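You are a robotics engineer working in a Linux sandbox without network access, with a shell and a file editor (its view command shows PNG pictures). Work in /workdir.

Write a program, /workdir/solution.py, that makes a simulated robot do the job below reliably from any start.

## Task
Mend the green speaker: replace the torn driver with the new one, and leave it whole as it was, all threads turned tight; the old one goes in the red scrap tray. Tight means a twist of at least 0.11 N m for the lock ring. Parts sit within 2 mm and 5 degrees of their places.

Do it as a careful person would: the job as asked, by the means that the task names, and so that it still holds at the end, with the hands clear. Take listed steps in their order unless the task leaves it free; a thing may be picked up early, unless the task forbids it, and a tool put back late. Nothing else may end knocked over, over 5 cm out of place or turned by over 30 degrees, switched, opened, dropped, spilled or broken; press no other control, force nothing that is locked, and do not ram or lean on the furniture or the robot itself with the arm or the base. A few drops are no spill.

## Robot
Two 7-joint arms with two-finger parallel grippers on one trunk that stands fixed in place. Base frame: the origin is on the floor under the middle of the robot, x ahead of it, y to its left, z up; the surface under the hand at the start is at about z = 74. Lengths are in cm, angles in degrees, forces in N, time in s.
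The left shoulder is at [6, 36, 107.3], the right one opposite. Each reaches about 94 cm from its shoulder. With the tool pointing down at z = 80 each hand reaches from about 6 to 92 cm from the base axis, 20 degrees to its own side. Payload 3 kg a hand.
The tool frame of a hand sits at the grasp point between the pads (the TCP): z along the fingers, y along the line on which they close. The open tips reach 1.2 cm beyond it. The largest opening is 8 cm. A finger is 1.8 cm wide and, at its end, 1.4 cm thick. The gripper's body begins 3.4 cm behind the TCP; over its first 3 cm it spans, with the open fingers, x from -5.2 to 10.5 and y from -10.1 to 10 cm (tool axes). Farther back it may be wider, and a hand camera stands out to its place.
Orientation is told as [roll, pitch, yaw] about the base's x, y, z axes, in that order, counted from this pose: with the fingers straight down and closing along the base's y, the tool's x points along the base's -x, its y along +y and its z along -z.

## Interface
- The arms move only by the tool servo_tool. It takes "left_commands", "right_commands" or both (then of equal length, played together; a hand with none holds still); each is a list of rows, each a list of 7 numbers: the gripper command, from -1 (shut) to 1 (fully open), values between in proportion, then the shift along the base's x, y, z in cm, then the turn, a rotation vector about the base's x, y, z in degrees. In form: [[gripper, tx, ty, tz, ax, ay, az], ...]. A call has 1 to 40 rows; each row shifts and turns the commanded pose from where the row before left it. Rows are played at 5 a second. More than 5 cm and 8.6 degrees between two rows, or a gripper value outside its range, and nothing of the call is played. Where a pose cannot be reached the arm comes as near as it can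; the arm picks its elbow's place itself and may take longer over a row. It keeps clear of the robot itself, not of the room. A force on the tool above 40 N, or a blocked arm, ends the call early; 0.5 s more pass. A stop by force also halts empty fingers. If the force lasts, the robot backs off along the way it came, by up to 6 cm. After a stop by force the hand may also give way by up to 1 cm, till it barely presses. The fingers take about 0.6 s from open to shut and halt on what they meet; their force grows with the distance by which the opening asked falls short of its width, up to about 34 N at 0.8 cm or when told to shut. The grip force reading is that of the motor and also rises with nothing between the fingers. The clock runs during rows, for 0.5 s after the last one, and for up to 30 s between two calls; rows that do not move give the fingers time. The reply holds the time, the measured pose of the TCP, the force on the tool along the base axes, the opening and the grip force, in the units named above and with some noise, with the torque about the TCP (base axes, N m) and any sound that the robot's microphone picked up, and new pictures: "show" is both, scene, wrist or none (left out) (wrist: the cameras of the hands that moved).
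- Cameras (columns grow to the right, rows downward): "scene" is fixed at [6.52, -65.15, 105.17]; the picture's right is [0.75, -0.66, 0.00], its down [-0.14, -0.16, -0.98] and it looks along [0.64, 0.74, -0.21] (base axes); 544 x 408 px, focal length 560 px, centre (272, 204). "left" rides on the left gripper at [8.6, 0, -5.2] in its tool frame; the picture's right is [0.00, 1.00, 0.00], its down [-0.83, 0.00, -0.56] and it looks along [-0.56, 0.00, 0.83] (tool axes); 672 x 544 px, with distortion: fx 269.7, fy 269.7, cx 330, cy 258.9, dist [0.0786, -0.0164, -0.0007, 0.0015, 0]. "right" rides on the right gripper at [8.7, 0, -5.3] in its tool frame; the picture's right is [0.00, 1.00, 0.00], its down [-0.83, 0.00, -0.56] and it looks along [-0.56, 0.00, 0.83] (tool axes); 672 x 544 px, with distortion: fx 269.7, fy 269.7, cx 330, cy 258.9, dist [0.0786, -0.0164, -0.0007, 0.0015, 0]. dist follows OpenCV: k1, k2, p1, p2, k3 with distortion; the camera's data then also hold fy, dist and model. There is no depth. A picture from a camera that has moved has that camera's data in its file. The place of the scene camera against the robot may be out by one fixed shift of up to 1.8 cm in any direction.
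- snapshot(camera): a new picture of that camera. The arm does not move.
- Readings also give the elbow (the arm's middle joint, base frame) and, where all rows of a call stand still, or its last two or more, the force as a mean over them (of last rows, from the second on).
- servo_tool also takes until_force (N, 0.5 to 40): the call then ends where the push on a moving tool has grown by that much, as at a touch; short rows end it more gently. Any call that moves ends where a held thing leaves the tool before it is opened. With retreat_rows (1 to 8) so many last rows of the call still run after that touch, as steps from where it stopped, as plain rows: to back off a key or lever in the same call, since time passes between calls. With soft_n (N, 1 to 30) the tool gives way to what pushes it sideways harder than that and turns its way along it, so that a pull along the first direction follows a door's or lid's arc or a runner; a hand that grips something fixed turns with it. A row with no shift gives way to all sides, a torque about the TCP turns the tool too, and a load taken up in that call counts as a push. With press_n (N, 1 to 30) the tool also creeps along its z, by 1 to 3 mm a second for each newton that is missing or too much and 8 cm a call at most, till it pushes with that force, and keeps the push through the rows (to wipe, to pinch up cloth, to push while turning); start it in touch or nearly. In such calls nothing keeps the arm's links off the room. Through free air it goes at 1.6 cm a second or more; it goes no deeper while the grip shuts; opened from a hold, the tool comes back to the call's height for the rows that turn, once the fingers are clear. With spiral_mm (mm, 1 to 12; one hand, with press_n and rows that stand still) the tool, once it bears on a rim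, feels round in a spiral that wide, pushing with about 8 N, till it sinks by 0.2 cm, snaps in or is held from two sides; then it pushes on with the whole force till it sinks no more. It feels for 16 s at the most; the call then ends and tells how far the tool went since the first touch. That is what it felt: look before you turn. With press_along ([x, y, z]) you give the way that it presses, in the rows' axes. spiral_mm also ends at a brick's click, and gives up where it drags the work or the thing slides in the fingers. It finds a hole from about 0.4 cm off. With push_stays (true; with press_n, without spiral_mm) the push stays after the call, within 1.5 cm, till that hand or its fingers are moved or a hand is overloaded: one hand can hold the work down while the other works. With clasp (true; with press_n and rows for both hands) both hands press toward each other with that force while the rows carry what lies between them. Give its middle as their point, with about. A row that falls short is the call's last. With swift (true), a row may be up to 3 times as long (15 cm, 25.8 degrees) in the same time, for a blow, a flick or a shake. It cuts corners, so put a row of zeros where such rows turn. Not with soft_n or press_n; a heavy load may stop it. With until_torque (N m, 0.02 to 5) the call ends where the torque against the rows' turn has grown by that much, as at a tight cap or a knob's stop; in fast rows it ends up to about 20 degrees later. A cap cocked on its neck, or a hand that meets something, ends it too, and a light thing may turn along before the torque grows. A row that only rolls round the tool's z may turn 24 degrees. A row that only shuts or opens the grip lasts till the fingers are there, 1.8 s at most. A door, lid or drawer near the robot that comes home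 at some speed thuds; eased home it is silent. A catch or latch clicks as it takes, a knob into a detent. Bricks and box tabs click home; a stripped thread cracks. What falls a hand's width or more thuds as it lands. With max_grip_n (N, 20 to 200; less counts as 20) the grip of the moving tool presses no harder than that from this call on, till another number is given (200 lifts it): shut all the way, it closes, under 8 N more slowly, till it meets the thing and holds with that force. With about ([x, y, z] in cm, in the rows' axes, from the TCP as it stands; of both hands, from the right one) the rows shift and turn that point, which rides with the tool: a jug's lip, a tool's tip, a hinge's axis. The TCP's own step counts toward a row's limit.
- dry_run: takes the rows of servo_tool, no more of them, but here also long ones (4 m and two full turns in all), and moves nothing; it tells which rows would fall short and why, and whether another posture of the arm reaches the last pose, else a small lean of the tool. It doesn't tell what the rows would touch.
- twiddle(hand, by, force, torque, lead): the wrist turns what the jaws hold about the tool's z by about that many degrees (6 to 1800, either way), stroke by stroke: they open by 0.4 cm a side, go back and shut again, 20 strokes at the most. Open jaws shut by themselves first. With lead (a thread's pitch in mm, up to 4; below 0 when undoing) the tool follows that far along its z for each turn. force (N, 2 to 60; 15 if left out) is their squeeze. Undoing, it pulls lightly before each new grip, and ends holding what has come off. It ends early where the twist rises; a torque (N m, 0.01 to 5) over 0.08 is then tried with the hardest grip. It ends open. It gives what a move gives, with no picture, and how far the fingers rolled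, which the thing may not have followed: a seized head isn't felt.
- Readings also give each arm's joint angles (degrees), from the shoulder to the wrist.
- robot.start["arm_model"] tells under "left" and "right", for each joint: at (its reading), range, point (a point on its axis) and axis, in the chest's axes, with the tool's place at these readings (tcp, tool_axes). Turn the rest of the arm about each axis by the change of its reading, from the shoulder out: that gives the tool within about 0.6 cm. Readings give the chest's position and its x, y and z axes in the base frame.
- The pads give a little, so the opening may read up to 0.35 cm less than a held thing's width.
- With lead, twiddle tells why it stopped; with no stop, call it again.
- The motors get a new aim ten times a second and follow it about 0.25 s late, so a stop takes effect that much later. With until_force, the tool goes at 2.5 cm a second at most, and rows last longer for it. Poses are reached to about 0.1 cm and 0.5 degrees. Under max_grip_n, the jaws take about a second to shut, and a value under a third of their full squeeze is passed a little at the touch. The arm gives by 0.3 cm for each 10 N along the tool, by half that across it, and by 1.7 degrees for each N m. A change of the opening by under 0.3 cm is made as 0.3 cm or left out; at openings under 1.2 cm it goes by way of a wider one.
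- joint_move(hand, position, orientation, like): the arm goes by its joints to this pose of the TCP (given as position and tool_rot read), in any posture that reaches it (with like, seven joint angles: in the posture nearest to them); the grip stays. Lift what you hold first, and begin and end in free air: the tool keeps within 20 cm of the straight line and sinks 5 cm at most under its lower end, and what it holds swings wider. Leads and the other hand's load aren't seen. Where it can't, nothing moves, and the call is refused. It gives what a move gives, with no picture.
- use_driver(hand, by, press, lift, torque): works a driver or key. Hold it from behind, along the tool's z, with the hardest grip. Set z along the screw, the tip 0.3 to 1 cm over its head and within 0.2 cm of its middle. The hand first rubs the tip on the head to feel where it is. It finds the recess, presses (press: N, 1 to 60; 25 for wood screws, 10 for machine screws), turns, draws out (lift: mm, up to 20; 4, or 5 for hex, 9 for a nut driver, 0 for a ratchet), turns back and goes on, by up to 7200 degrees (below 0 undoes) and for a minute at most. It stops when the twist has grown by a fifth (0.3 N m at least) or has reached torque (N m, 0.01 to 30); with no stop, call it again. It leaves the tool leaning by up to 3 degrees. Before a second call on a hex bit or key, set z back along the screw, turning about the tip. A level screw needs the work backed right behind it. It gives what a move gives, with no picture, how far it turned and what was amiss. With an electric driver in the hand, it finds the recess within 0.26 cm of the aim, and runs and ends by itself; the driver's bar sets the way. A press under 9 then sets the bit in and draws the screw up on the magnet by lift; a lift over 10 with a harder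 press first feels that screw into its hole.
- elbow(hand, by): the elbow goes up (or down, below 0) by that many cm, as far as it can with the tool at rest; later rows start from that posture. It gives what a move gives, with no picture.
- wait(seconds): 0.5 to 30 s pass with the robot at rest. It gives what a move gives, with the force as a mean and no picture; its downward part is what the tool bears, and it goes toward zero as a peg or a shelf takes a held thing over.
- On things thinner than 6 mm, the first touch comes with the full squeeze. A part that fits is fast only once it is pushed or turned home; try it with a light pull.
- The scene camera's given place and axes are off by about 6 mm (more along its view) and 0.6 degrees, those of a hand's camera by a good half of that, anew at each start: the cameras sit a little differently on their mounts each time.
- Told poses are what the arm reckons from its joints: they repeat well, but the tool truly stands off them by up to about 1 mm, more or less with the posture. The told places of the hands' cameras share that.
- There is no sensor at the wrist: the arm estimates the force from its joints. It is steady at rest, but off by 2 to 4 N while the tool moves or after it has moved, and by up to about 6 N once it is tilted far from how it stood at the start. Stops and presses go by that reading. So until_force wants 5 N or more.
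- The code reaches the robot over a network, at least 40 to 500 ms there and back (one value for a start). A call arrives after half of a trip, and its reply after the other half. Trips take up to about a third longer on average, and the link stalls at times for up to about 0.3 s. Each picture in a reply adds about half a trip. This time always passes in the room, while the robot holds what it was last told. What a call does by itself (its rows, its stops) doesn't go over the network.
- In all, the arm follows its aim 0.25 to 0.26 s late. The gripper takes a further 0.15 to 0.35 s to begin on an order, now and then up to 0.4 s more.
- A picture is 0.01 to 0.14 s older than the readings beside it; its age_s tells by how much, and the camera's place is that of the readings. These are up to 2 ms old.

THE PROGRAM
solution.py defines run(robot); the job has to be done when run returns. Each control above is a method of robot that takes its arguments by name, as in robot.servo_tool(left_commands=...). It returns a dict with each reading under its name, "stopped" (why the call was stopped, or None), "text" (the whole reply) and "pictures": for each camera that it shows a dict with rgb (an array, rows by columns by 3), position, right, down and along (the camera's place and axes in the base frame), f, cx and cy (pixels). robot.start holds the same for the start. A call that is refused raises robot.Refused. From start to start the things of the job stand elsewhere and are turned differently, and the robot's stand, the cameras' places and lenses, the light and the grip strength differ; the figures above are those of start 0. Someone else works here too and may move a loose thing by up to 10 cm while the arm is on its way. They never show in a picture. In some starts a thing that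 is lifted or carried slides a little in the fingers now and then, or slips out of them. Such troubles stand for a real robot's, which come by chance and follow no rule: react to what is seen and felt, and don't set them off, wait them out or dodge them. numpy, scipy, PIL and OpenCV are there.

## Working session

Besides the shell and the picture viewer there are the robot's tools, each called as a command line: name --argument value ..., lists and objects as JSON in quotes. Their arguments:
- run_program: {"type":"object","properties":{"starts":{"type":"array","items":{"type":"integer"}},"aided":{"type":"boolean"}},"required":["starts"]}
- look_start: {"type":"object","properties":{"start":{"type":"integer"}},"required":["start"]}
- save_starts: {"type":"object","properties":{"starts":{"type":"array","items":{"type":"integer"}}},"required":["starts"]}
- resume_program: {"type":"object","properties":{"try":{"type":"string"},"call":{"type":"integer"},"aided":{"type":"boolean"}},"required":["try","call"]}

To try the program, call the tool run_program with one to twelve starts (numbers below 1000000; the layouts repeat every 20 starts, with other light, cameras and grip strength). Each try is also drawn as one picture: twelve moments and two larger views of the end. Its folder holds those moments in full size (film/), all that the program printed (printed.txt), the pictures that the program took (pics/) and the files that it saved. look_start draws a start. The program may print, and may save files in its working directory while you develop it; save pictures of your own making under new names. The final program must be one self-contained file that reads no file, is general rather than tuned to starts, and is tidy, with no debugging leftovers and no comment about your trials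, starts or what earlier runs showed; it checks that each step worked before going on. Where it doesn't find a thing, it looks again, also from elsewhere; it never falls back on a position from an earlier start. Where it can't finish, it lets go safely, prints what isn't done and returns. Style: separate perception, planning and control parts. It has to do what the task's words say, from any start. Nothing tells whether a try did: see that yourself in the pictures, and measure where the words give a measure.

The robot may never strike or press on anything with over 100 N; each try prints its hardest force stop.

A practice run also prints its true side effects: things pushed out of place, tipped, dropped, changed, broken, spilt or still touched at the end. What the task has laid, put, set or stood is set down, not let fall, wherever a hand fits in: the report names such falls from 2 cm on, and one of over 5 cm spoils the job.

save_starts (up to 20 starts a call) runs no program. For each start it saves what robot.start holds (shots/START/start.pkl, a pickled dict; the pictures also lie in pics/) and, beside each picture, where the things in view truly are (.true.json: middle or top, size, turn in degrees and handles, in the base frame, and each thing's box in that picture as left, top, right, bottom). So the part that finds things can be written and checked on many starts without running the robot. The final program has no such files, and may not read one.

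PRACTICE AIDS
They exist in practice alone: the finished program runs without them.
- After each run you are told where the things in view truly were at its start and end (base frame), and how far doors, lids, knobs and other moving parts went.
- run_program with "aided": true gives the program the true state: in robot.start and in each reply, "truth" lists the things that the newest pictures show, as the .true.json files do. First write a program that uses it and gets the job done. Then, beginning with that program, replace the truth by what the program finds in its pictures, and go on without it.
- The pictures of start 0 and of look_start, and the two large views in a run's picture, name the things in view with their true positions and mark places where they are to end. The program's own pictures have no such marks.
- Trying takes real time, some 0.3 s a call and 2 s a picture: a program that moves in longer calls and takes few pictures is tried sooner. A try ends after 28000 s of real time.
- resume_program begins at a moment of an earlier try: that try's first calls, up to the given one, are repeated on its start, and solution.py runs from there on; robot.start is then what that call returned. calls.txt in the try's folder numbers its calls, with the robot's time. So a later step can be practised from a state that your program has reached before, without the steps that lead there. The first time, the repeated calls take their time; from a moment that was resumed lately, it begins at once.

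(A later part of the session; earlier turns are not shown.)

```bash
cd /workdir && cat src/4_control.py
```

```text
# ======================================================================================================
# Control
# ======================================================================================================

REST = {"left": np.array([40.0, 48.0, 108.0, 0.0, 0.0, 0.0]), "right": np.array([40.0, -44.0, 106.0, 0.0, 0.0, 0.0])}
FULL_GAP = 8.0
STILL = [0.0] * 6
SURE, LIKELY, FAINT = 0.55, 0.35, 0.3   # scores
TIGHT = 0.25   # N m, well over the 0.11 that is asked for
TRIES = 12


class Mishap(Exception):
    """A step went wrong in a way that another try may mend."""


class Unfinished(Exception):
    """The job cannot go on."""


class Arm:
    """One arm with its gripper and camera."""

    def __init__(self, robot, side):
        self.robot, self.side = robot, side
        shoulder = np.array(robot.start["chest position"]) + (6.0, 36.0 if side == "left" else -36.0, 0.0)
        self.reach = Reach(side, shoulder, [])
        self.mount = np.zeros(6)
        self.command = 1.0
        self.read(robot.start)

    def read(self, reply):
        self.reply = reply
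        self.gap = reply[f"{self.side}_grip_width"]
        self.stance = np.r_[reply[f"{self.side}_position"], reply[f"{self.side}_tool_rot"]].astype(float)
        wrist = reply[f"{self.side}_joint angles"][6] * (1 if self.side == "left" else -1)
        wound = bearing(self.stance[:3] - self.reach.shoulder) + wrist
        self.stance[5] = wound + wrap(self.stance[5] - wound)

    @property
    def pose(self):
        return hand_pose(self.stance)

    @property
    def height(self):
        return self.stance[2]

    def heard(self, sound):
        return sound in self.reply["text"]

    def play(self, rows, **options):
        """Play rows of shifts and turns; True if they were stopped."""
        for first in range(0, len(rows), 40):
            commands = [[self.command, *map(float, row)] for row in rows[first:first + 40]]
            self.read(self.robot.servo_tool(**{f"{self.side}_commands": commands}, **options))
            if "left the tool" in (self.reply["stopped"] or ""):
                self.command = grip_command(self.gap)
            if self.reply["stopped"]:
                return True
        return False

    def move(self, goal, step=3.0, **options):
        """Go straight to a stance; an arm that lags near the end of its reach gets a second, slower go."""
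        for pace in (1.0, 0.3):
            change = goal - self.stance
            if np.linalg.norm(change[:3]) < 0.1 and np.abs(change[3:]).max() < 0.7:
                return
            count = int(np.ceil(max(np.linalg.norm(change[:3]) / step, np.abs(change[3:]).sum() / 8) / pace))
            turns = [hand_pose(stance).turn for stance in np.linspace(self.stance, goal, count + 1)]
            rows = [[*change[:3] / count, *(b * a.inv()).as_rotvec(degrees=True)] for a, b in zip(turns, turns[1:])]
            if self.play(rows + [STILL], **options):
                raise Mishap(self.reply["stopped"])
            if np.linalg.norm((goal - self.stance)[:3]) < 0.8:
                return
        raise Mishap("the arm fell short of its goal")

    def lift(self, height, step=3.0, **options):
        self.move(raised(self.stance, height), step, **options)

    def lower_to(self, goal):
        self.move(goal, 0.5, until_force=12)

    def settle(self, goal):
        """Trim away what a free move has left between the hand and its goal."""
        for _ in range(4):
            shift = (goal - self.stance)[:3]
            turn = (hand_pose(goal).turn * self.pose.turn.inv()).as_rotvec(degrees=True)
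            if apart(shift, 0) < 0.035 and abs(shift[2]) < 0.07 and np.linalg.norm(turn) < 0.5:
                return
            if np.linalg.norm(shift) > 1 or np.linalg.norm(turn) > 5 or self.play([[*shift, *turn], STILL]):
                raise Mishap("the hand does not settle")

    def feel_down(self, lowest, force):
        """Go down slowly till the force grows by so much; True if it did."""
        count = int(np.ceil((self.height - lowest) / 0.1))
        return count > 0 and self.play([[0, 0, (lowest - self.height) / count, 0, 0, 0]] * count, until_force=force)

    def touch(self, expected, force=6, beyond=0.6):
        """Feel down to about an expected height; a stop well above it is tried again, as the force reading drifts."""
        for _ in range(2):
            if not self.feel_down(expected - beyond, force) or self.height < expected + 0.3:
                break

    def fingers(self, gap):
        if grip_command(gap) != self.command:
            self.command = grip_command(gap)
            self.play([STILL] * 2)

    def holds(self, part):
        return self.command == -1 and any(-min(0.3, width / 2) < self.gap - width < 0.35 for width in part.widths)

    def twiddle(self, **options):
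        """Turn the ring stroke by stroke; gives the robot's account of why it ended."""
        self.read(self.robot.twiddle(hand=self.side, force=20, **options))
        self.command = None
        return self.reply["text"]

    def look(self):
        picture = self.robot.snapshot(camera=self.side)["pictures"][self.side]
        return View(picture, self.mount, self.pose, self.gap)


def grip_command(gap):
    return float(np.clip(2 * gap / FULL_GAP - 1, -1, 1))


def shifted(stance, shift):
    return stance + (*shift, 0, 0, 0)


def raised(stance, height):
    return shifted(stance, height * UP)


class Bench:
    """The two arms and what is known of the things: moves the hands round them and keeps track of them."""

    def __init__(self, robot):
        self.arms = {side: Arm(robot, side) for side in ("right", "left")}
        self.arm = self.arms["right"]
        self.calibrated = set()
        self.speaker = None
        self.poses = {}
        self.load = self.hold = None   # the part in the hand, and its pose in the hand's frame
        self.bare = None

    # ---- what is known

    @property
    def square(self):
        return self.speaker.yaw

    def ground(self, *without):
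        poses = [(thing, pose) for thing, pose in self.poses.items() if thing not in (*without, self.load)]
        return Ground(self.speaker.place, self.speaker, poses)

    def seat(self, part):
        return self.speaker.shifted(part.seat * UP)

    def on_axis(self, part, pose):
        """Whether the part lies level on its seat or a little over it."""
        seat = self.seat(part)
        return (apart(pose.place, seat.place) < 0.35 and -0.3 < pose.place[2] - seat.place[2] < 0.75 and pose.tilt < 8
                and (not part.symmetry or abs(wrap(pose.yaw - seat.yaw, part.symmetry)) < 5))

    def seated(self, part, pose):
        off = pose.place - self.seat(part).place
        return self.on_axis(part, pose) and apart(off, 0) < 0.15 and abs(off[2]) < 0.14 and pose.tilt < 3

    def on_mat(self, part, pose):
        return pose.tilt < 6 and abs(pose.place[2] - part.foot - self.speaker.place[2]) < 0.3

    def in_tray(self, pose):
        return (np.abs(self.poses[TRAY].inv().apply(pose.place)[:2]) < TRAY.hull.max(0)[:2] - 1).all()

    # ---- moving

    def travel(self, goal):
        arm = self.arm
        points = np.vstack([HAND_BODY, finger_points(arm.gap)] + ([self.hold.apply(self.load.hull)] if self.load else []))
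        hub = arm.reach.drawn_in(self.speaker.place, EASY_REACH)
        above, *stops = route(arm.stance, goal, arm.reach, hub, self.ground(), points)
        try:
            arm.move(above, 1.0 if self.load else 3.0)
            for stop in stops:
                arm.move(stop, 2.0 if self.load else 3.0)
            arm.lower_to(goal)
        except Mishap:
            if not self.load or arm.holds(self.load):
                arm.reach.setbacks.append(goal)
            raise

    def use(self, side):
        """Work on with this arm, the other out of its way."""
        arm = self.arms[side]
        if arm is not self.arm:
            self.withdraw()
            arm.read(self.arm.reply)
            self.arm = arm
            arm.move(arm.reach.viewpoint(self.speaker.place, self.square, 24))
        if side not in self.calibrated:
            self.calibrate(FIXTURE_EDGES, self.speaker, (0.1, 0.1, 0.1, 0, 0, 0.5), ((0, 0, 11), (0, 20, 16), (-90, 0, 9)))

    def withdraw(self):
        self.travel(self.arm.reach.viewpoint(self.arm.reach.drawn_in(self.speaker.place, EASY_REACH), 0, 24))
        self.arm.move(REST[self.arm.side])

    # ---- looking

    def look_at(self, target, yaw=0.0, height=6.5):
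        self.travel(self.arm.reach.viewpoint(target, self.square + yaw, height))
        self.arm.fingers(FULL_GAP)
        return self.arm.look()

    def calibrate(self, edges, pose, play, stations):
        """Find how the camera sits on the hand from pictures of one target; stations are (yaw, pitch, height)."""
        arm, views = self.arm, []
        for yaw, pitch, height in stations:
            stance = arm.reach.viewpoint(pose.place, self.square + yaw, height)
            stance[4] = pitch
            if pitch:
                stance[:3] = arm.reach.drawn_in(stance[:3], EASY_REACH)
            self.travel(stance)
            views.append(arm.look())
        pose = fit(edges, views, pose, play, MOUNT_PLAY, (14, 10, 6, 4, 2.5))
        if support(edges, views, pose) < LIKELY:
            raise Mishap("the camera's calibration does not fit its pictures")
        arm.mount = views[0].mount
        self.calibrated.add(arm.side)
        return pose

    def find_speaker(self):
        """Find the grille from high up, then measure it and the right camera's mount together."""
        right, left = self.arms["right"], self.arms["left"]
        left.move(REST["left"])
        right.read(left.reply)
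        for x, y, yaw in ((56, -8, 0), (54, 10, 15), (54, -26, -10), (42, -8, 0), (66, -8, 0)):
            right.move(np.array([x, y, 102, 0, 0, yaw], float))
            centre = np.array([x + 8, y, NOMINAL_TABLE])
            table = Ground(centre + (GRILLE.seat - GRILLE.foot) * UP)
            play = (2.0, 2.0, 2.0, 0.0, 0.0, 15.0)
            for likeness, pose in search(GRILLE, [right.look()], table, centre, 26, upright_turns(GRILLE), play):
                if likeness < SURE or abs(pose.place[2] - GRILLE.seat - NOMINAL_TABLE) > 3:
                    continue
                self.place_speaker(pose)
                try:
                    stations = ((0, 0, 12), (0, 20, 12), (90, 0, 9), (180, 0, 9), (0, 0, 6))
                    self.place_speaker(self.calibrate(GRILLE.edges, self.poses[GRILLE], play, stations))
                    return
                except Mishap:
                    right.move(np.r_[right.stance[:2], 102, 0, 0, 0])
        raise Unfinished("the speaker is not to be seen")

    def place_speaker(self, grille):
        self.speaker = Pose(grille.place - GRILLE.seat * UP, turned(wrap(grille.yaw, 180)))
        self.poses = {part: self.seat(part) for part in (TORN, GASKET, RING, GRILLE)}

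    def overviews(self):
        for x, y in ((-5, 0), (0, -14), (0, 12), (8, -4), (-14, -4)):
            yield self.look_at(self.speaker.place + (x, y, 0), height=24)

    def sightings(self, thing, view, around, radius, tilted=False):
        """Where the thing seems to be in one picture, best first."""
        how = (tilted_turns(thing)[::2], FREE, 0.6) if tilted else (level_turns(thing), level_play(thing), 0.3)
        found = search(thing, [view], self.ground(thing), around, radius, *how)
        return [(likeness, self.keep_yaw(thing, pose)) for likeness, pose in found if self.is_itself(thing, [view], pose)]

    def is_itself(self, thing, views, pose):
        """Tell the two drivers apart: by the face if a picture shows it, else by where the other one is."""
        if thing not in DRIVERS:
            return True
        facing = [view for view in views if unit(view.origin - pose.place) @ pose.axis > 0.6]
        if facing:
            return (np.mean([looks_torn(view, pose) for view in facing]) >= 0.5) == (thing is TORN)
        other = self.poses.get(NEW if thing is TORN else TORN)
        return not other or apart(pose.place, other.place) > 2.5

    def keep_yaw(self, thing, pose):
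        """Of the turns that look alike, the one nearest to how the thing last stood."""
        if not thing.symmetry or thing not in self.poses:
            return pose
        alike = (pose.turn, pose.turn * turned(180))
        return Pose(pose.place, min(alike, key=lambda turn: (turn * self.poses[thing].turn.inv()).magnitude()))

    def survey(self):
        """From high up, see where the mat is bare and catch up with loose things that were moved."""
        view = next(self.overviews())
        self.bare = BareMat(view, self.speaker)
        for thing in (TRAY, NEW, GRILLE, RING, GASKET):
            if thing not in self.poses or self.on_mat(thing, self.poses[thing]):
                self.catch_up(thing, view)

    def catch_up(self, thing, view, enough=SURE):
        """Whether the picture shows the thing on the mat, where it was or where someone has moved it."""
        last = self.poses.get(thing)
        if last and score(thing, [view], fit(thing.edges, [view], last, level_play(thing))) > enough:
            return True
        for likeness, pose in self.sightings(thing, view, *((last.place, 13) if last else (self.speaker.place, 30)))[:1]:
            if likeness > enough and self.on_mat(thing, pose):
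                self.poses[thing] = pose
                return True
        return False

    def locate(self, thing):
        """Look closely where the thing was last, then wherever wider looks suggest."""
        self.use(self.arm.side)
        for place in self.leads(thing):
            pose = self.inspect(thing, place)
            if pose:
                self.poses[thing] = pose
                return pose
        raise Unfinished(f"the {thing.name} is not to be found")

    def leads(self, thing):
        known, tried = thing in self.poses, []
        if known:
            yield self.poses[thing].place
            self.survey()
        for view in self.overviews():
            for tilted in (False, True) if thing.seat and known else (False,):
                for likeness, pose in self.sightings(thing, view, self.speaker.place, 32, tilted)[:2]:
                    if likeness > FAINT and all(apart(pose.place, place) > 4 for place in tried):
                        tried.append(pose.place)
                        yield pose.place

    def inspect(self, thing, place):
        """The thing's pose if it is near the place: one picture does for it upright on the mat, else it takes more."""
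        ground = self.ground(thing)
        height = 14 if thing is TRAY else 6.5
        target = np.r_[place[:2], max(place[2], ground(place))]
        views = [self.look_at(target, 0, height)]
        on_speaker = thing.seat and apart(place, self.speaker.place) < 3
        if not on_speaker:
            for likeness, pose in self.sightings(thing, views[0], place, 13)[:1]:
                if likeness > SURE and (self.on_mat(thing, pose) or thing is TORN and self.in_tray(pose)):
< truncated lines 336-341 >
...thing, fit(shape.edges, views, self.seat(thing).shifted(rise * UP), FREE))
                if score(shape, views, pose) > SURE and self.on_axis(thing, pose) and self.is_itself(thing, views, pose):
                    return pose
        views.append(self.look_at(target, -75 if self.arm.side == "right" else 75, height))
        turns = level_turns(thing) + (tilted_turns(thing) if thing.seat else [])
        for likeness, pose in search(thing, views, ground, place, 7, turns, FREE):
            if likeness > LIKELY and self.is_itself(thing, views, pose):
                return self.keep_yaw(thing, pose)
        return None

    def look_at_load(self):
        """Measure how the part sits in the fingers. A black driver may not show over the black neck."""
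        view = self.arm.look()
        pose = fit(self.load.edges, [view], view.hand * self.hold, (0.5, 0.5, 0.3, 10, 10, 5), reaches=(12, 8, 4, 2.5))
        if score(self.load, [view], pose) > SURE:
            self.hold = view.hand.inv() * pose
        elif self.load not in DRIVERS:
            raise Mishap(f"the {self.load.name} has shifted in the fingers")
        return view, view.hand * self.hold


class Repair(Bench):
    """The job, step by step."""

    def __init__(self, robot):
        super().__init__(robot)
        self.peels = 0
        self.offered = set()   # parts that have been brought to the speaker since what they lie on was last checked
        self.fastened = set()
        self.fastenings = Counter()   # per part, since it came onto its seat

    # ---- taking and setting down

    def plan_grasp(self, part, pose, goals, seating):
        """The side and stance that take the part and can stand it at one of the goals, or None."""
        ground = self.ground(part)
        options = [(cost + (side == "left") * (12 if seating else 3), side, stance) for side, arm in self.arms.items()
                   for cost, stance in grasps(part, pose, arm.reach, ground, self.square) if np.isfinite(cost)]
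        limit, best = np.inf, None
        for cost, side, stance in sorted(options, key=lambda option: option[0]):
            hold = hand_pose(stance).inv() * pose
            found = placing(part, hold, goals, self.arms[side].reach, ground, self.square, seating, limit - cost)
            if found:
                limit, best = cost + found[0], (side, stance)
        return best

    def shove(self, part):
        """Push a part that cannot be gripped where it lies a few centimetres on."""
        pose, ground = self.poses[part], self.ground(part)
        options = [(cost + 3 * (side == "left"), side, first, last) for side, arm in self.arms.items()
                   for cost, first, last in shoves(part, pose, arm.reach, ground, self.speaker)]
        if not options or self.on_axis(part, pose):
            raise Unfinished(f"no hand can get at the {part.name}")
        _, side, first, last = min(options, key=lambda option: option[0])
        self.use(side)
        self.arm.reach.setbacks.append(first)
        self.arm.fingers(0)
        self.travel(first)
        self.arm.move(last, 0.3, until_force=12)
        self.arm.lift(3, step=1.5)
        self.poses[part] = pose.shifted((last - first)[:3] / 2)

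    def grasp(self, part, goals, seating=False):
        """Shut the fingers on the part where it was just located."""
        pose = self.poses[part]
        if self.on_axis(part, pose):
            pose = Pose(np.r_[self.speaker.place[:2], pose.place[2]], turned(pose.yaw))
        plan = self.plan_grasp(part, pose, goals, seating)
        if not plan:
            self.shove(part)
            raise Mishap(f"the {part.name} had to be pushed free")
        side, stance = plan
        self.use(side)
        arm = self.arm
        arm.fingers(part.opening)
        self.travel(raised(stance, 4))
        if self.on_mat(part, pose):
            view = arm.look()
            now = fit(part.edges, [view], pose, level_play(part))
            if score(part, [view], now) < LIKELY:
                raise Mishap(f"the {part.name} was moved")
            stance = stance + (*(now.place - pose.place), 0, 0, wrap(now.yaw - pose.yaw) if part.symmetry else 0)
            pose = now
        if part is GASKET and pose.tilt < 6:
            self.reach_down_to_gasket(stance, stuck=self.on_axis(part, pose))
        else:
            arm.lower_to(stance)
            arm.settle(stance)
        arm.fingers(0)
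        if not arm.holds(part):
            arm.reach.setbacks.append(stance)
            raise Mishap(f"the fingers missed the {part.name}")
        hold = arm.pose.inv() * pose
        self.load, self.hold = part, Pose(hold.place * (1, part is GASKET, 1), hold.turn)

    def reach_down_to_gasket(self, stance, stuck):
        """The gasket is so low that the tips feel for what it lies on."""
        arm = self.arm
        arm.lower_to(raised(stance, 0.7))
        arm.settle(raised(stance, 0.7))
        arm.touch(stance[2], 5, beyond=0.4)
        if not stuck:
            arm.play([[0, 0, 0.12, 0, 0, 0], STILL])

    def carry(self, goals, seating, clearance):
        """Bring the held part over the best of the goals; gives the stance in which it stands there."""
        found = placing(self.load, self.hold, goals, self.arm.reach, self.ground(), self.square, seating)
        if not found:
            raise Mishap(f"there is no place for the {self.load.name}")
        self.travel(raised(found[1], clearance))
        self.check_load()
        return found[1]

    def check_load(self):
        if not self.arm.holds(self.load):
            raise Mishap(f"the {self.load.name} slipped out")

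    def set_down(self, stance):
        arm = self.arm
        arm.lower_to(raised(stance, 0.8))
        if self.load is GASKET:
            arm.feel_down(stance[2] + 0.15, 6)
        else:
            arm.touch(stance[2], beyond=1.0)
        self.let_go()

    def let_go(self):
        part, self.load = self.load, None
        self.poses[part] = self.arm.pose * self.hold
        self.arm.fingers(release_gap(part))
        self.arm.lift(3, step=1.5)

    def parking(self, part):
        return parking_places(part, self.speaker, self.bare, self.ground(), self.arms["right"].reach)

    def recover(self):
        """After a mishap: set down what is still held, and get the open hand clear."""
        part, arm = self.load, self.arm
        if part and arm.holds(part) and not self.on_axis(part, arm.pose * self.hold):
            with suppress(Mishap):
                self.set_down(self.carry(self.parking(part), False, 1.5))
        if self.load:
            if arm.holds(part):
                arm.feel_down(self.speaker.place[2] + TIP, 6)
            self.poses[part] = self.ground().rest(part, arm.pose * self.hold)
            self.load = None
        arm.fingers(max(arm.gap + 0.8, 1.9))
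        arm.play([[0, 0, 0.5, 0, 0, 0]] * 7)

    def persist(self, attempt, part):
        """Make attempts till one finds that its aim is met."""
        for _ in range(TRIES):
            try:
                if attempt(part):
                    return
            except Mishap as mishap:
                print(f"{part.name}: {mishap}; trying again")
                self.recover()
        raise Unfinished(f"{TRIES} tries with the {part.name} have failed")

    # ---- taking apart

    def take_off(self, part):
        if self.on_mat(part, self.locate(part)):
            return True
        self.park(part)
        return False

    def park(self, part):
        mounted = self.on_axis(part, self.poses[part])
        self.survey()
        goals = self.parking(part)
        self.grasp(part, goals)
        if mounted:
            {GRILLE: self.pull_grille, RING: self.unscrew_ring, GASKET: self.peel_gasket}.get(part, self.check_load)()
        self.set_down(self.carry(goals, False, 1.5))

    def pull_grille(self):
        self.arm.lift(1.0, step=0.1)

    def unscrew_ring(self):
        arm = self.arm
        for _ in range(3):
            account = arm.twiddle(by=-1000, lead=-2)
            arm.fingers(0)
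            if "come off" in account:
                arm.lift(1.5, step=0.4, until_force=15)
                return
        raise Mishap("the lock ring does not come off")

    def peel_gasket(self):
        """The gasket clings to the driver: lift its gripped side first, and put the driver back if it comes along."""
        arm = self.arm
        gripped_at = arm.height
        ahead, sideways = turned(arm.stance[5]).apply(np.eye(3)[:2])
        self.peels += 1
        slide = min(0.1 * self.peels, 0.25) * sideways
        rows = [[*slide / 8, *3 * ahead]] * 8 + [STILL] + [[*(1.3 * UP - slide) / 6, *-4 * ahead]] * 6
        if arm.play(rows, about=(-3.5 * sideways - TIP * UP).tolist()):
            raise Mishap(arm.reply["stopped"])
        self.check_load()
        view, pose = self.look_at_load()
        if hole_is_dark(view, pose):
            arm.settle(shifted(arm.stance, (self.speaker.place - pose.place) * (1, 1, 0)))
            arm.touch(gripped_at, 5, beyond=0.3)
            self.let_go()
            raise Mishap("the driver came up with it")

    def scrap(self, part):
        pose = self.locate(part)
        if TRAY not in self.poses or not self.on_axis(part, pose):
            self.locate(TRAY)
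        if self.in_tray(pose):
            return True
        self.survey()
        self.grasp(part, tray_places(self.poses[TRAY]))
        self.carry(tray_places(self.poses[TRAY]), False, 4.0)
        if not self.catch_up(TRAY, self.arm.look(), LIKELY):
            raise Mishap("the tray is no longer under the hand")
        self.set_down(self.carry(tray_places(self.poses[TRAY]), False, 4.0))
        return False

    # ---- putting together

    def put_on(self, part):
        self.use("right")
        pose = self.locate(part)
        if self.seated(part, pose) and part in self.fastened:
            return True
        self.fastened.discard(part)
        if self.on_axis(part, pose) and self.fastenings[part] < 3:
            if part is not GASKET:
                self.grasp(part, [self.seat(part)], seating=True)
            self.fasten(part)
        elif not self.on_mat(part, pose):
            self.fastenings[part] = 0
            self.park(part)
        elif part in self.offered and part in LIES_ON:
            self.offered.remove(part)
            self.persist(self.put_on, LIES_ON[part])
        else:
            self.grasp(part, [self.seat(part)], seating=True)
            self.offered.add(part)
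            self.insert(part)
            self.fasten(part)
        return False

    def fasten(self, part):
        self.fastenings[part] += 1
        {NEW: self.let_go, GASKET: self.press_gasket, RING: self.screw_ring, GRILLE: self.snap_grille}[part]()
        self.fastened.add(part)

    def insert(self, part):
        """Line the held part up over its seat by sight, and feel it down onto it."""
        arm, seat = self.arm, self.seat(part)
        clearance = {NEW: 2.8, GASKET: 1.2, RING: 1.9, GRILLE: 2.8}[part]
        self.carry([seat], True, clearance)
        _, pose = self.look_at_load()
        if pose.tilt > 10:
            raise Mishap(f"the {part.name} hangs askew in the fingers")
        righting = Rotation.from_rotvec(np.cross(pose.axis, UP)) if pose.tilt > 1.5 else turned(0)
        turn = turned(wrap(seat.yaw - pose.yaw, 180) if part.symmetry else 0) * righting * arm.pose.turn
        angles = turn.as_euler("xyz", degrees=True)
        stance = np.r_[seat.place - turn.apply(self.hold.place), arm.stance[3:] + wrap(angles - arm.stance[3:])]
        over = raised(stance, clearance - 0.5)
        arm.move(over)
        arm.settle(over)
        arm.touch(stance[2] + (0.5 if part is RING else 0.1), 5 if part is GASKET else 7)
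        self.check_load()
        if arm.height > stance[2] + (0.9 if part is RING else 0.7) and part is not GASKET:
            arm.play([STILL] * 2, press_n=8, spiral_mm=2.5)
        if arm.height > stance[2] + (0.9 if part is RING else 0.7):
            raise Mishap(f"the {part.name} catches above its seat")

    def centre_gasket(self):
        """Gasket and flange are equally wide, so the fingers line them up by shutting round both."""
        arm = self.arm
        across = bearing(self.poses[GASKET].place - self.speaker.place) + 90
        stance = np.r_[self.seat(NEW).place + TIP * UP, 0, 0, 45 + wrap(across - 45, 180)]
        arm.fingers(NEW.opening)
        self.travel(stance)
        arm.settle(stance)
        arm.fingers(0)
        arm.fingers(NEW.opening)
        arm.lift(3, step=1.5)

    def press_gasket(self):
        """Push the gasket down round the driver's boss with a tip on either side."""
        arm = self.arm
        if self.load:
            self.let_go()
        else:
            self.centre_gasket()
        top = self.seat(GASKET).place + (GASKET.foot + TIP) * UP
        arm.fingers(2.5)
        stance = np.r_[top, 0, 0, self.square]
        self.travel(raised(stance, 0.8))
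        arm.touch(top[2], 10, beyond=0.4)
        arm.lift(2)

    def screw_ring(self):
        arm = self.arm
        for _ in range(3):
            if "torque asked" in arm.twiddle(by=1000, lead=2, torque=TIGHT):
                self.let_go()
                self.poses[RING] = self.seat(RING)
                return
        raise Mishap("the lock ring does not come tight")

    def snap_grille(self):
        arm = self.arm
        home = arm.height - ((arm.pose * self.hold).place - self.seat(GRILLE).place)[2]
        for force in (25, 36):
            arm.feel_down(home - 1.2, force)
            if arm.heard("snap"):
                break
        self.let_go()

    # ---- the whole job

    def run(self):
        steps = [("take off the grille", self.take_off, GRILLE), ("take off the lock ring", self.take_off, RING),
                 ("take off the gasket", self.take_off, GASKET), ("put the torn driver in the tray", self.scrap, TORN),
                 ("seat the new driver", self.put_on, NEW), ("put the gasket back", self.put_on, GASKET),
                 ("screw the lock ring tight", self.put_on, RING), ("snap the grille on", self.put_on, GRILLE)]
        troubles = (Unfinished, Mishap, self.arm.robot.Refused)
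        try:
            self.find_speaker()
            while steps:
                self.persist(*steps[0][1:])
                steps.pop(0)
            print("Done: the speaker is whole with its new driver, and the torn one is in the scrap tray.")
        except troubles as trouble:
            print(f"Stopped: {trouble}. Not done: {', '.join(name for name, _, _ in steps)}.")
            with suppress(*troubles):
                self.recover()
        if self.speaker:
            try:
                self.withdraw()
            except troubles as trouble:
                print(f"The hand could not be drawn all the way back: {trouble}.")


def run(robot):
    Repair(robot).run()
```

```bash
cd /workdir && sed -n 325,348p src/4_control.py; cat dev/wrap.py; cat dev/sm.py; cat dev/v.py; cat dev/crop.py; ls runs | tail -8
```

```text
    def inspect(self, thing, place):
        """The thing's pose if it is near the place: one picture does for it upright on the mat, else it takes more."""
        ground = self.ground(thing)
        height = 14 if thing is TRAY else 6.5
        target = np.r_[place[:2], max(place[2], ground(place))]
        views = [self.look_at(target, 0, height)]
        on_speaker = thing.seat and apart(place, self.speaker.place) < 3
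        if not on_speaker:
            for likeness, pose in self.sightings(thing, views[0], place, 13)[:1]:
                if likeness > SURE and (self.on_mat(thing, pose) or thing is TORN and self.in_tray(pose)):
                    return pose
        views.append(self.look_at(target, 90 if self.arm.side == "right" else -90, height))
        if on_speaker:
            shape = SEATED_DRIVER if thing in DRIVERS else thing
            for rise in (0.0, 0.5):
                pose = self.keep_yaw(thing, fit(shape.edges, views, self.seat(thing).shifted(rise * UP), FREE))
                if score(shape, views, pose) > SURE and self.on_axis(thing, pose) and self.is_itself(thing, views, pose):
                    return pose
        views.append(self.look_at(target, -75 if self.arm.side == "right" else 75, height))
        turns = level_turns(thing) + (tilted_turns(thing) if thing.seat else [])
        for likeness, pose in search(thing, views, ground, place, 7, turns, FREE):
            if likeness > LIKELY and self.is_itself(thing, views, pose):
                return self.keep_yaw(thing, pose)


# ---- development logging (not part of the final program)
import pickle as _pk, time as _time, traceback as _tb
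_F=[None]; _T={}; _J=[None]; _LOOKS=[]; _N=[0]; _TM=[0.]
_NM={'grille':'green grille','lock ring':'lock ring','gasket':'orange gasket','torn driver':'torn driver','new driver':'new driver','scrap tray':'red scrap tray'}
def _log(*a):
    if _F[0] is None: _F[0]=open('log.txt','w')
    _F[0].write(f'{_TM[0]:.0f} #{_N[0]} '+' '.join(map(str,a))+'\n'); _F[0].flush()
print=lambda *a:_log('**',*a)
def _r(v,n=2): return '('+','.join(f'{x:.{n}f}' for x in v)+')'
def _S(): return _J[0].speaker.place if _J[0] and _J[0].speaker else np.zeros(3)
def _p(p): return 'None' if p is None else f'{_r(p.place-_S())} t{p.tilt:.0f} y{p.yaw:.0f}'
def _st(s): return f'{_r(s[:3]-_S())}{_r(s[3:],0)}'
def _tr(th):
    t=_T.get(_NM[th.name])
    return f" | true {_r(np.array(t['centre'])-_T.get('S',0),1)} t{t['tilt']:.0f}" if t else ''
class _Robot:
    def __init__(s,r): s._r=r
    def __getattr__(s,k):
        f=getattr(s._r,k)
        if k in('start','Refused'): return f
        def g(**kw):
            _N[0]+=1; o=f(**kw); _TM[0]=o.get('time',_TM[0])
            for t in o.get('truth') or []:
                if t['name']=='leaflet' and 'leaflet' not in _T: __import__('json').dump(t,open('leaflet.json','w'))
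                _T[t['name']]=t
                if t['name']=='green grille' and 'S' not in _T: _T['S']=np.r_[t['centre'][:2],74]
            if k!='snapshot':
                ex=[l[:150] for l in o['text'].split('\n') if not l.startswith(('left_','right_','time','chest','stops so','right joints','left joints')) and 'as much as was asked' not in l and 'force is a mean' not in l]
                if ex: _log('   ~',k[:7],ex,_r(o[_J[0].arm.side+'_force'],0))
            return o
        return g
def _hook(cls,name,fmt):
    f=getattr(cls,name)
    def g(self,*a,**k):
        r=f(self,*a,**k); m=fmt(self,r,*a,**k)
        if m: _log(m)
        return r
    setattr(cls,name,g)
def _look(s,v):
    _LOOKS.append(dict(n=_N[0],side=s.side,mount=s.mount,stance=s.stance.copy(),gap=s.gap,S=_J[0].speaker and (_S(),_J[0].square),poses={t.name:(p.place,p.turn.as_rotvec()) for t,p in _J[0].poses.items()},load=_J[0].load and _J[0].load.name,truth={k:t for k,t in _T.items() if k in _NM.values()})); _pk.dump(_LOOKS,open('looks.pkl','wb'))
_hook(Arm,'look',_look)
_hook(Arm,'touch',lambda s,r,e,*a,**k:f'  touch {s.height-e:+.2f} F{_r(s.reply[s.side+"_force"],0)} {"" if s.reply["stopped"] else "NONE"}')
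_hook(Arm,'twiddle',lambda s,r,**k:f'  twiddle {_st(s.stance)} gap {s.gap}')
_hook(Bench,'calibrate',lambda s,r,*a:f'calibrate {s.arm.side} {_r(r.place)} y{r.yaw:.1f} mount {_r(s.arm.mount)}')
_hook(Bench,'inspect',lambda s,r,th,pl:f'inspect {th.name} {_p(r)}'+(f' s{score(SEATED_DRIVER if th in DRIVERS and s.on_axis(th,r) else th,_V[-1:],r):.2f}' if r else '')+_tr(th))
_hook(Bench,'look_at_load',lambda s,r:f'  load {_p(r[1])} hold {_r(s.hold.place)} s{score(s.load,[r[0]],r[1]):.2f}'+_tr(s.load))
_hook(Repair,'grasp',lambda s,r,p,*a,**k:f'  grasp {p.name} {s.arm.side} {_st(s.arm.stance)} gap {s.arm.gap} hold {_r(s.hold.place)}')
_hook(Repair,'insert',lambda s,r,p:f'  inserted {_st(s.arm.stance)}')
_hook(Repair,'let_go',lambda s,r:f'  let go {_st(raised(s.arm.stance,-3))}')
_V=[]; _ST=[]
_hook(Arm,'play',lambda s,r,*a,**k:_ST.append(s.stance.copy()))
_hook(Arm,'look',lambda s,v:_V.__setitem__(slice(None),[v]))
def run(robot):
    _J[0]=job=Repair(_Robot(robot)); t=_time.process_time()
    try: job.run()
    except Exception: _log('CRASH',_tb.format_exc())
    np.save('stances.npy',_ST); _log('cpu',round(_time.process_time()-t))
import sys,glob,re
for r in sys.argv[1:]:
  for d in sorted(glob.glob(f'/workdir/runs/{int(r):03d}_start*'),key=lambda d:int(d.split('start')[1])):
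    L=open(d+'/log.txt').read().split('\n'); out=[]
    for l in L:
        m=l.split(' ',2)
        if len(m)<3: continue
        t=m[2]
        if t.startswith('**') and 'Done' not in t and 'test drop' not in t: out.append(m[1]+' '+re.sub('stopped in row.*held thing.*','SLIP',t[3:110]).replace('; trying again',''))
        elif 'test drop' in t: pass
        elif 'CRASH' in t: out.append('CRASH '+L[-4][:100]+L[-3][:100])
        elif t.startswith('inspect') and ('None' in t or int(re.search(r'\) t(\d+)',t).group(1))>4): out.append(m[1]+' '+t[8:90])
        elif 'spiral' in t or 'first touch' in t: out.append(m[1]+' spiral')
        elif 'heard' in t and not re.search('heard: (pop|snap)\'',t): out.append(m[1]+' '+t.strip()[:70])
    tw=re.findall(r"rolled: (\d+)",'\n'.join(L))
    print(d.split('/')[-1],'DONE' if any('Done' in l for l in L) else 'FAIL',L[-2].split(' ')[0]+'s','tw',','.join(tw),'snap' if any('snap' in l for l in L) else 'NOSNAP','L' if any('calibrate left' in l for l in L) else '','; '.join(out))
exec(open('/workdir/dev/h.py').read())
ims=[]
for a in sys.argv[3:]:
    run,ns=a.split(':'); L=looks(run)
    for n in ns.split(','):
        k=max(k for k in L if k<=int(n)); v=view(run,k,L); im=np.ascontiguousarray(v.rgb[...,::-1]).astype(np.uint8); cv2.putText(im,f'{run} #{k} {v.l["side"]}',(5,22),0,0.8,(0,255,255),2); ims.append(im)
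mont(ims,int(sys.argv[1]),float(sys.argv[2]))
exec(open('/workdir/dev/h.py').read())
def crops(run,lo,hi,at,half=55,sc=3,items=None):
    L=looks(run); ims=[]
    for n in [k for k in sorted(L) if lo<=k<=hi]:
        v=view(run,n,L); c=v.project(v.speaker.place+np.array(at))
        im=draw(v,items or [])
        ims.append(cv2.resize(cv2.getRectSubPix(im,(2*half,2*half),tuple(map(float,c))),None,fx=sc,fy=sc,interpolation=cv2.INTER_CUBIC))
    return ims
def views(run,lo,hi):
    L=looks(run); return [view(run,n,L) for n in sorted(L) if lo<=n<=hi]
046_start220
046_start221
046_start222
046_start223
047_start105
047_start106
047_start109
047_start110
```

```bash
cd /workdir && d=$(ls -d runs/047*109* | head -1); echo $d; grep -n "new driver\|stopped\|DROP\|Mishap" $d/log.txt | cut -c1-220 | sed -n 1,200p | tail -90
```

```text
runs/047_start109
5:52 #33 ** DROP grille (-8.02,0.04,8.24)(0,0,-0)
19:294 #127    ~ twiddle ['fingers rolled: -790.0', 'strokes: 5', 'stopped: it has come off its thread and is still held'] (1,0,-1)
28:343 #155 ** DROP gasket (-4.47,6.12,7.76)(-0,-0,-0)
38:483 #233 ** DROP torn driver (2.78,5.62,8.47)(0,0,-1)
48:623 #299 inspect new driver (-3.38,-10.78,2.10) t1 y-3 s0.87 | true (-3.4,-10.8,1.3) t0
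49:640 #304   grasp new driver right (-3.31,-10.82,3.07)(0,0,-0) gap 3.65 hold (-0.04,0.00,-0.97)
50:643 #306 ** DROP new driver (-1.27,-4.30,8.53)(0,0,-0)
51:643 #306 ** new driver: test drop; trying again
52:660 #317 inspect new driver (0.02,-0.03,4.17) t3 y-1 s0.53 | true (-3.4,-10.8,6.8) t0
53:679 #323   grasp new driver right (-0.06,-0.04,5.17)(0,-0,-1) gap 3.74 hold (0.08,0.00,-0.99)
54:680 #324    ~ servo_t ['stopped in row 4 (right hand): the force on the tool passed its limit at 58 N (the readings are from after the stop); the commanded pose is now the me'] (4,1,0)
55:680 #324 ** new driver: stopped in row 4 (right hand): the force on the tool passed its limit at 58 N (the readings are from after the stop); the commanded pose is now the measured one; trying again
56:682 #325    ~ servo_t ['stopped in row 4 (right hand): the force on the tool passed its limit at 56 N (the readings are from after the stop); the commanded pose is now the me'] (4,0,-0)
57:699 #336 inspect new driver (-0.01,-0.01,4.16) t2 y-0 s0.40 | true (-3.4,-10.8,6.8) t0
58:722 #347   grasp new driver right (-0.09,-0.06,5.14)(0,-0,-0) gap 3.74 hold (0.08,0.00,-0.98)
59:723 #348    ~ servo_t ['stopped in row 4 (right hand): the force on the tool passed its limit at 57 N (the readings are from after the stop); the commanded pose is now the me'] (3,1,-3)
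60:723 #348 ** new driver: stopped in row 4 (right hand): the force on the tool passed its limit at 57 N (the readings are from after the stop); the commanded pose is now the measured one; trying again
61:725 #349    ~ servo_t ['stopped in row 3 (right hand): the force on the tool passed its limit at 56 N (the readings are from after the stop); the commanded pose is now the me'] (3,-0,-4)
62:741 #359 inspect new driver (-0.02,0.02,4.16) t2 y-0 s0.42 | true (-3.4,-10.8,6.8) t0
63:763 #369   grasp new driver right (-0.02,-0.07,5.13)(0,-0,-0) gap 3.74 hold (-0.01,0.00,-0.97)
64:765 #370    ~ servo_t ['stopped in row 4 (right hand): the force on the tool passed its limit at 56 N (the readings are from after the stop); the commanded pose is now the me'] (4,0,-3)
65:765 #370 ** new driver: stopped in row 4 (right hand): the force on the tool passed its limit at 56 N (the readings are from after the stop); the commanded pose is now the measured one; trying again
66:766 #371    ~ servo_t ['stopped in row 4 (right hand): the force on the tool passed its limit at 58 N (the readings are from after the stop); the commanded pose is now the me'] (4,1,-2)
67:784 #383 inspect new driver (-0.02,0.01,4.17) t3 y-2 s0.51 | true (-3.4,-10.8,6.8) t0
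68:807 #393   grasp new driver right (-0.01,-0.04,5.13)(-0,0,-1) gap 3.74 hold (-0.01,0.00,-0.96)
69:808 #394    ~ servo_t ['stopped in row 4 (right hand): the force on the tool passed its limit at 48 N (the readings are from after the stop); the commanded pose is now the me'] (5,3,2)
70:808 #394 ** new driver: stopped in row 4 (right hand): the force on the tool passed its limit at 48 N (the readings are from after the stop); the commanded pose is now the measured one; trying again
71:809 #395    ~ servo_t ['stopped in row 4 (right hand): the force on the tool passed its limit at 58 N (the readings are from after the stop); the commanded pose is now the me'] (5,4,2)
72:826 #406 inspect new driver None | true (-3.4,-10.8,6.8) t0
73:856 #419 inspect new driver (-1.94,-20.51,0.41) t179 y175 s0.71 | true (-3.4,-10.8,6.8) t0
74:891 #430   grasp new driver right (-1.77,-20.55,1.48)(0,-20,180) gap 3.65 hold (-0.20,-0.00,-1.07)
77:935 #453 inspect new driver (-0.56,-13.17,1.82) t66 y9 s0.52 | true (0.2,-13.4,1.5) t67
78:972 #469   grasp new driver left (-0.76,-13.13,2.42)(0,-15,-16) gap 3.67 hold (0.04,0.00,-0.63)
79:985 #475 ** new driver: stopped in row 3 (left hand): the force on the tool changed by as much as was asked; the commanded pose now lies on the row's line, as far along as the tool got; trying again
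82:1027 #498 inspect new driver (-0.17,15.30,1.83) t65 y16 s0.32 | true (-1.0,15.3,1.5) t67
83:1057 #509   grasp new driver left (0.24,15.34,2.58)(-0,35,4) gap 3.65 hold (0.08,-0.00,-0.85)
86:1091 #525 inspect new driver (-2.11,-14.02,2.13) t0 y1 s0.91 | true (-2.1,-14.0,1.3) t0
87:1103 #534   grasp new driver right (-2.07,-13.99,3.10)(0,0,-60) gap 3.65 hold (-0.02,-0.00,-0.97)
92:1128 #551 inspect new driver (-0.00,0.03,4.70) t2 y-0 s0.91 | true (0.0,0.0,3.9) t0
104:1186 #591 ** DROP lock ring (-2.23,0.37,8.13)(0,0,-1)
122:1441 #689    ~ twiddle ['fingers rolled: 852.0', 'strokes: 8', 'stopped: the twist at the wrist rose to the torque asked for'] (0,-1,1)
128:1468 #708 ** DROP grille (-4.40,-4.39,8.15)(0,0,14)
140:1516 #737 ** Done: the speaker is whole with its new driver, and the torn one is in the scrap tray.
```

```bash
cd /workdir && grep -n "" runs/047_start106/log.txt | cut -c1-260 | tail -48; tail -30 runs/047_start106/calls.txt | cut -c1-200; cat dev/t7.py; cat dev/h.py
```

```text
12:168 #60 ** DROP lock ring (-6.25,-7.35,8.24)(0,0,0)
13:168 #60 ** lock ring: test drop; trying again
14:190 #72 inspect lock ring (-10.36,-6.92,0.83) t179 y168 s0.88 | true (-10.4,-6.9,0.8) t180
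15:226 #87   grasp lock ring right (-10.21,-7.20,1.75)(0,-25,105) gap 4.4 hold (-0.10,0.00,-0.97)
16:228 #88    ~ servo_t ['stopped in row 6 (right hand): the held thing left the tool; the commanded pose is now the measured one'] (0,2,0)
17:228 #88 ** lock ring: stopped in row 6 (right hand): the held thing left the tool; the commanded pose is now the measured one; trying again
18:261 #105 inspect lock ring (-9.77,-6.85,0.82) t179 y60 s0.98 | true (-9.8,-6.8,0.8) t180
19:290 #115   grasp lock ring right (-9.81,-7.15,1.67)(-0,-25,75) gap 4.4 hold (-0.09,0.00,-0.90)
20:305 #122   touch -0.07 F(-0,2,-0) 
21:308 #124   let go (-5.38,-14.55,2.71)(1,55,31)
22:329 #135 inspect lock ring (-4.85,-16.11,2.35) t90 y-60 s0.80 | true (-4.8,-16.1,2.3) t90
23:362 #145    ~ servo_t ['right hand out of reach, approached as far as the arm can: row 1 (row 1: joint 5 at its end (1 is at the shoulder); short by 0.4 cm and 0.0 degrees)'] (-3,2,1)
24:363 #146    ~ servo_t ['right hand out of reach, approached as far as the arm can: row 3 (row 3: joint 5 at its end (1 is at the shoulder); short by 0.4 cm and 0.0 degrees)'] (-3,1,0)
25:363 #146 ** lock ring: the arm fell short of its goal; trying again
26:398 #161 inspect lock ring (-4.82,-16.13,2.32) t90 y-59 s0.73 | true (-4.8,-16.1,2.3) t90
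27:430 #171    ~ servo_t ['right hand out of reach, approached as far as the arm can: row 3 (row 3: joint 2, 5 at its end (1 is at the shoulder); short by 0.6 cm and 1.0 degrees'] (-1,1,2)
28:432 #172    ~ servo_t ['right hand out of reach, approached as far as the arm can: row 9 (row 9: joint 2, 5 at its end (1 is at the shoulder); short by 0.4 cm and 1.0 degrees'] (-2,1,0)
29:432 #172 ** lock ring: the arm fell short of its goal; trying again
30:467 #187 inspect lock ring (-4.85,-16.09,2.30) t90 y-60 s0.72 | true (-4.8,-16.1,2.3) t90
31:496 #196    ~ servo_t ['right hand out of reach, approached as far as the arm can: row 3 (row 3: joint 2, 5 at its end (1 is at the shoulder); short by 0.6 cm and 1.0 degrees'] (-2,2,0)
32:499 #197    ~ servo_t ['right hand out of reach, approached as far as the arm can: row 9 (row 9: joint 2, 5 at its end (1 is at the shoulder); short by 0.4 cm and 1.0 degrees'] (-0,2,-1)
33:499 #197 ** lock ring: the arm fell short of its goal; trying again
34:532 #211 inspect lock ring (-4.82,-16.12,2.31) t90 y-59 s0.72 | true (-4.8,-16.1,2.3) t90
35:563 #221    ~ servo_t ['right hand out of reach, approached as far as the arm can: row 3 (row 3: joint 2, 5 at its end (1 is at the shoulder); short by 0.7 cm and 1.0 degrees'] (-1,1,-1)
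36:566 #222    ~ servo_t ['right hand out of reach, approached as far as the arm can: row 9 (row 9: joint 2, 5 at its end (1 is at the shoulder); short by 0.4 cm and 1.0 degrees'] (-1,0,-0)
37:566 #222 ** lock ring: the arm fell short of its goal; trying again
38:599 #236 inspect lock ring (-4.84,-16.11,2.30) t90 y-59 s0.81 | true (-4.8,-16.1,2.3) t90
39:631 #246    ~ servo_t ['right hand out of reach, approached as far as the arm can: row 4 (row 4: joint 2, 5 at its end (1 is at the shoulder); short by 0.7 cm and 1.0 degrees'] (-1,1,1)
40:634 #247    ~ servo_t ['right hand out of reach, approached as far as the arm can: row 10 (row 10: joint 2, 5 at its end (1 is at the shoulder); short by 0.4 cm and 1.0 degre'] (0,-0,0)
41:634 #247 ** lock ring: the arm fell short of its goal; trying again
42:669 #261 inspect lock ring (-4.84,-16.10,2.30) t90 y-59 s0.73 | true (-4.8,-16.1,2.3) t90
43:699 #271    ~ servo_t ['right hand out of reach, approached as far as the arm can: row 1 (row 1: joint 5 at its end (1 is at the shoulder); short by 0.3 cm and 0.0 degrees)'] (-1,1,1)
44:703 #272    ~ servo_t ['right hand out of reach, approached as far as the arm can: row 10 (row 10: joint 2, 5 at its end (1 is at the shoulder); short by 0.4 cm and 1.0 degre'] (-2,1,1)
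45:703 #272 ** lock ring: the arm fell short of its goal; trying again
46:738 #288 inspect lock ring (-4.84,-16.13,2.31) t90 y-59 s0.73 | true (-4.8,-16.1,2.3) t90
47:768 #297    ~ servo_t ['right hand out of reach, approached as far as the arm can: row 3 (row 3: joint 2, 5 at its end (1 is at the shoulder); short by 0.6 cm and 1.0 degrees'] (-1,-1,1)
48:771 #298    ~ servo_t ['right hand out of reach, approached as far as the arm can: row 10 (row 10: joint 2, 5 at its end (1 is at the shoulder); short by 0.4 cm and 1.0 degre'] (-2,1,2)
49:771 #298 ** lock ring: the arm fell short of its goal; trying again
50:804 #312 inspect lock ring (-4.85,-16.09,2.32) t90 y-59 s0.74 | true (-4.8,-16.1,2.3) t90
51:835 #321    ~ servo_t ['right hand out of reach, approached as far as the arm can: row 3 (row 3: joint 2, 5 at its end (1 is at the shoulder); short by 0.6 cm and 1.0 degrees'] (-1,1,2)
52:837 #322    ~ servo_t ['right hand out of reach, approached as far as the arm can: row 8 (row 8: joint 2, 5 at its end (1 is at the shoulder); short by 0.3 cm and 1.0 degrees'] (-0,1,2)
53:837 #322 ** lock ring: the arm fell short of its goal; trying again
54:873 #338 inspect lock ring (-4.86,-16.11,2.35) t90 y-61 s0.75 | true (-4.8,-16.1,2.3) t90
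55:903 #347    ~ servo_t ['right hand out of reach, approached as far as the arm can: row 1 (row 1: joint 5 at its end (1 is at the shoulder); short by 0.5 cm and 0.0 degrees)'] (-2,1,2)
56:904 #348    ~ servo_t ['right hand out of reach, approached as far as the arm can: row 3 (row 3: joint 5 at its end (1 is at the shoulder); short by 0.4 cm and 0.0 degrees)'] (-1,1,2)
57:904 #348 ** lock ring: the arm fell short of its goal; trying again
58:908 #350 ** Stopped: 12 tries with the lock ring have failed. Not done: take off the lock ring, take off the gasket, put the torn driver in the tray, seat the new driver, put the gasket back, screw the lock ring tight, snap the grille on.
59:928 #356 cpu 95
327 852.4 s servo_tool
328 854.5 s servo_tool
329 855.7 s servo_tool
330 857.4 s servo_tool
331 857.8 s snapshot
332 861.7 s servo_tool
333 862.1 s snapshot
334 864.4 s servo_tool
335 869.7 s servo_tool
336 871.7 s servo_tool
337 873.0 s servo_tool
338 873.4 s snapshot
339 882.7 s servo_tool
340 883.0 s snapshot
341 886.3 s servo_tool
342 887.8 s servo_tool
343 894.3 s servo_tool
344 896.5 s servo_tool
345 900.2 s servo_tool
346 901.8 s servo_tool
347 902.9 s servo_tool
348 904.4 s servo_tool
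349 906.0 s servo_tool
350 908.3 s servo_tool
351 909.8 s servo_tool
352 912.1 s servo_tool
353 914.6 s servo_tool
354 916.8 s servo_tool
355 923.3 s servo_tool
356 928.0 s servo_tool
exec(open('/workdir/dev/h.py').read())
class Rb: start=pickle.load(open(sorted(glob.glob('/workdir/shots/0/start.pkl'))[0],'rb'))
def job(run='035_start12',n=125):
    v=view(run,max(k for k in looks(run) if k<=n)); j=Repair(Rb); j.speaker=v.speaker; j.poses=dict(v.poses)
    L=looks(run); k=[k for k in sorted(L) if k<=n+10 and L[k]['stance'][2]>95][-1]; j.bare=BareMat(view(run,k,L),j.speaker); return j
if __name__=='__main__':
  for run in ('035_start12','035_start4'):
    j=job(run); S=j.speaker.place
    for part,xy,tilt,way in [(NEW,(7.2,-2.9),180,0),(NEW,(-8,-8),180,0),(NEW,(-2,-14),67,0),(NEW,(-2,-14),67,90),(NEW,(-2,-14),67,180),(NEW,(8,-8),67,30),(RING,(-2,-14),180,0),(RING,(-2,-14),90,40),(RING,(0,.3),23,40),(NEW,(-2,-14),0,0),(GASKET,(0,1.8),33,90),(GRILLE,(-2,-14),0,0)]:
        old=j.poses[part]; g=j.ground(part); p=g.rest(part,Pose(S+(*xy,0),turned(way)*turned(0,tilt)*turned(-way))); j.poses[part]=p; t=time.time()
        goals=j.parking(part)
        try:
            side,st=j.plan_grasp(part,p,goals,False) or (_ for _ in ()).throw(Unfinished(str(sorted([(round(c,1),a-(*S,0,0,0),b-(*S,0,0,0)) for c,a,b in shoves(part,p,j.arms['right'].reach,g,j.speaker)],key=lambda o:o[0])[:1]))); hold=hand_pose(st).inv()*p; c,s2=placing(part,hold,goals,j.arms[side].reach,g,j.square,False)
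            print(part.name,xy,tilt,way,side,st-(*S,0,0,0),'->',s2-(*S,0,0,0),'tilt %.0f'%(hand_pose(s2)*hold).tilt,'%.1fs'%(time.time()-t))
        except Unfinished as e: print(part.name,xy,tilt,way,e)
        j.poses[part]=old
import pickle,glob,time,sys,os
LEVEL=(2.,2.,0.,0.,0.,15.)
src=''.join(open(f).read() for f in sorted(glob.glob('/workdir/src/[0-9]_*.py')))
exec(compile(src,'sol','exec'))
np.set_printoptions(precision=2,suppress=True,linewidth=200)
D=sorted(glob.glob('runs/026_*')+glob.glob('runs/027_*'))
CAL=pickle.load(open('/workdir/dev/cal.pkl','rb'))
NAME={'green grille':GRILLE,'lock ring':RING,'orange gasket':GASKET,'torn driver':TORN,'new driver':NEW,'red scrap tray':TRAY}
def handpose(p):
    A=np.array([p['right'],p['down'],p['along']]); B=np.array([[0,1,0],[.83,0,.56],[.56,0,-.83]]); B=B/np.linalg.norm(B,axis=1)[:,None]
    R=Rotation.from_matrix(A.T@B); return Pose(np.array(p['position'])-R.apply(CAMERA),R)
def gapof(n):
    if any(k in n for k in('held','lift','carry','set_')): return 6.58 if 'grille' in n else 4.5 if 'ring' in n else .42 if 'gasket' in n else 3.7
    if 'peel' in n: return .42
    if 'gasket' in n: return 1.9
    return 8 if ('cal' in n or 'ov' in n[:5] and 'over' not in n or 'grille' in n or 'end' in n) else 6.2 if 'ring' in n or 'tight' in n else 5.4 if 'torn' in n or 'seated' in n else 6.5
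def loadf(f,mount=None):
    o=pickle.load(open(f,'rb')); hand,p=list(o['pictures'].items())[0]; d=os.path.dirname(f)
    x,S=CAL[d] if d in CAL else (np.zeros(12),np.zeros(3))
    v=View(p,x[4:10] if mount is None else mount,handpose(p),gapof(os.path.basename(f))); v.side=hand
    T={}
    for t in o['truth']:
        if t['name'] in NAME:
            th=NAME[t['name']]; c=np.array(t['centre'])+(x[:3]-S)
            if th in (TORN,NEW): c[2]+=0.83
            if th is GRILLE and t['tilt']==0: c[2]=t['foot_top_z'][0]+1.15+(x[2]-S[2])
            T[th]=(Pose(c,turned(t['yaw']+90)),t['tilt'])
    return v,T
def load(d,n,mount=None):
    f=sorted(glob.glob(f'{d}/*_{n}.pkl'))
    return loadf(f[0],mount) if f else (None,None)
def draw(v,items,f=None):
    im=np.ascontiguousarray(v.rgb[...,::-1]).astype(np.uint8)
    for th,pose in items:
        i,n,t,o,s=v.match_edges(th.edges,pose,3); P=v.project(pose.apply(th.edges[i,:3]))
        for q,ok in zip(P,(abs(o)<1.2)&(s>EDGE_STEP)): cv2.circle(im,tuple(np.round(q).astype(int)),1,(0,255,255) if ok else (255,0,255),-1)
    if f: cv2.imwrite(f,im)
    return im
import json
BY={t.name:t for t in NAME.values()}
def looks(run):
    L=pickle.load(open(f'/workdir/runs/{run}/looks.pkl','rb')); return {l['n']:l for l in L}
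def view(run,n,L=None):
    L=L or looks(run); l=L[n]; F=sorted(glob.glob(f'/workdir/runs/{run}/pics/*.png'),key=lambda f:int(os.path.basename(f).split('_')[0])); f=F[len(F)-len(L)+sorted(L).index(n)]
    p=json.load(open(f[:-4]+'.json')); p['rgb']=cv2.imread(f)[...,::-1]
    v=View(p,l['mount'],hand_pose(l['stance']),l['gap']); v.l=l; v.poses={BY[k]:Pose(a,Rotation.from_rotvec(b)) for k,(a,b) in l['poses'].items()}
    v.speaker=l['S'] and Pose(l['S'][0],turned(l['S'][1])); return v
def mont(ims,cols,sc=0.75,f='view/a.png'):
    ims=[cv2.resize(i,None,fx=sc,fy=sc,interpolation=cv2.INTER_AREA) for i in ims]
    while len(ims)%cols: ims.append(ims[0]*0)
    cv2.imwrite(f,np.vstack([np.hstack(ims[i:i+cols]) for i in range(0,len(ims),cols)]))
```

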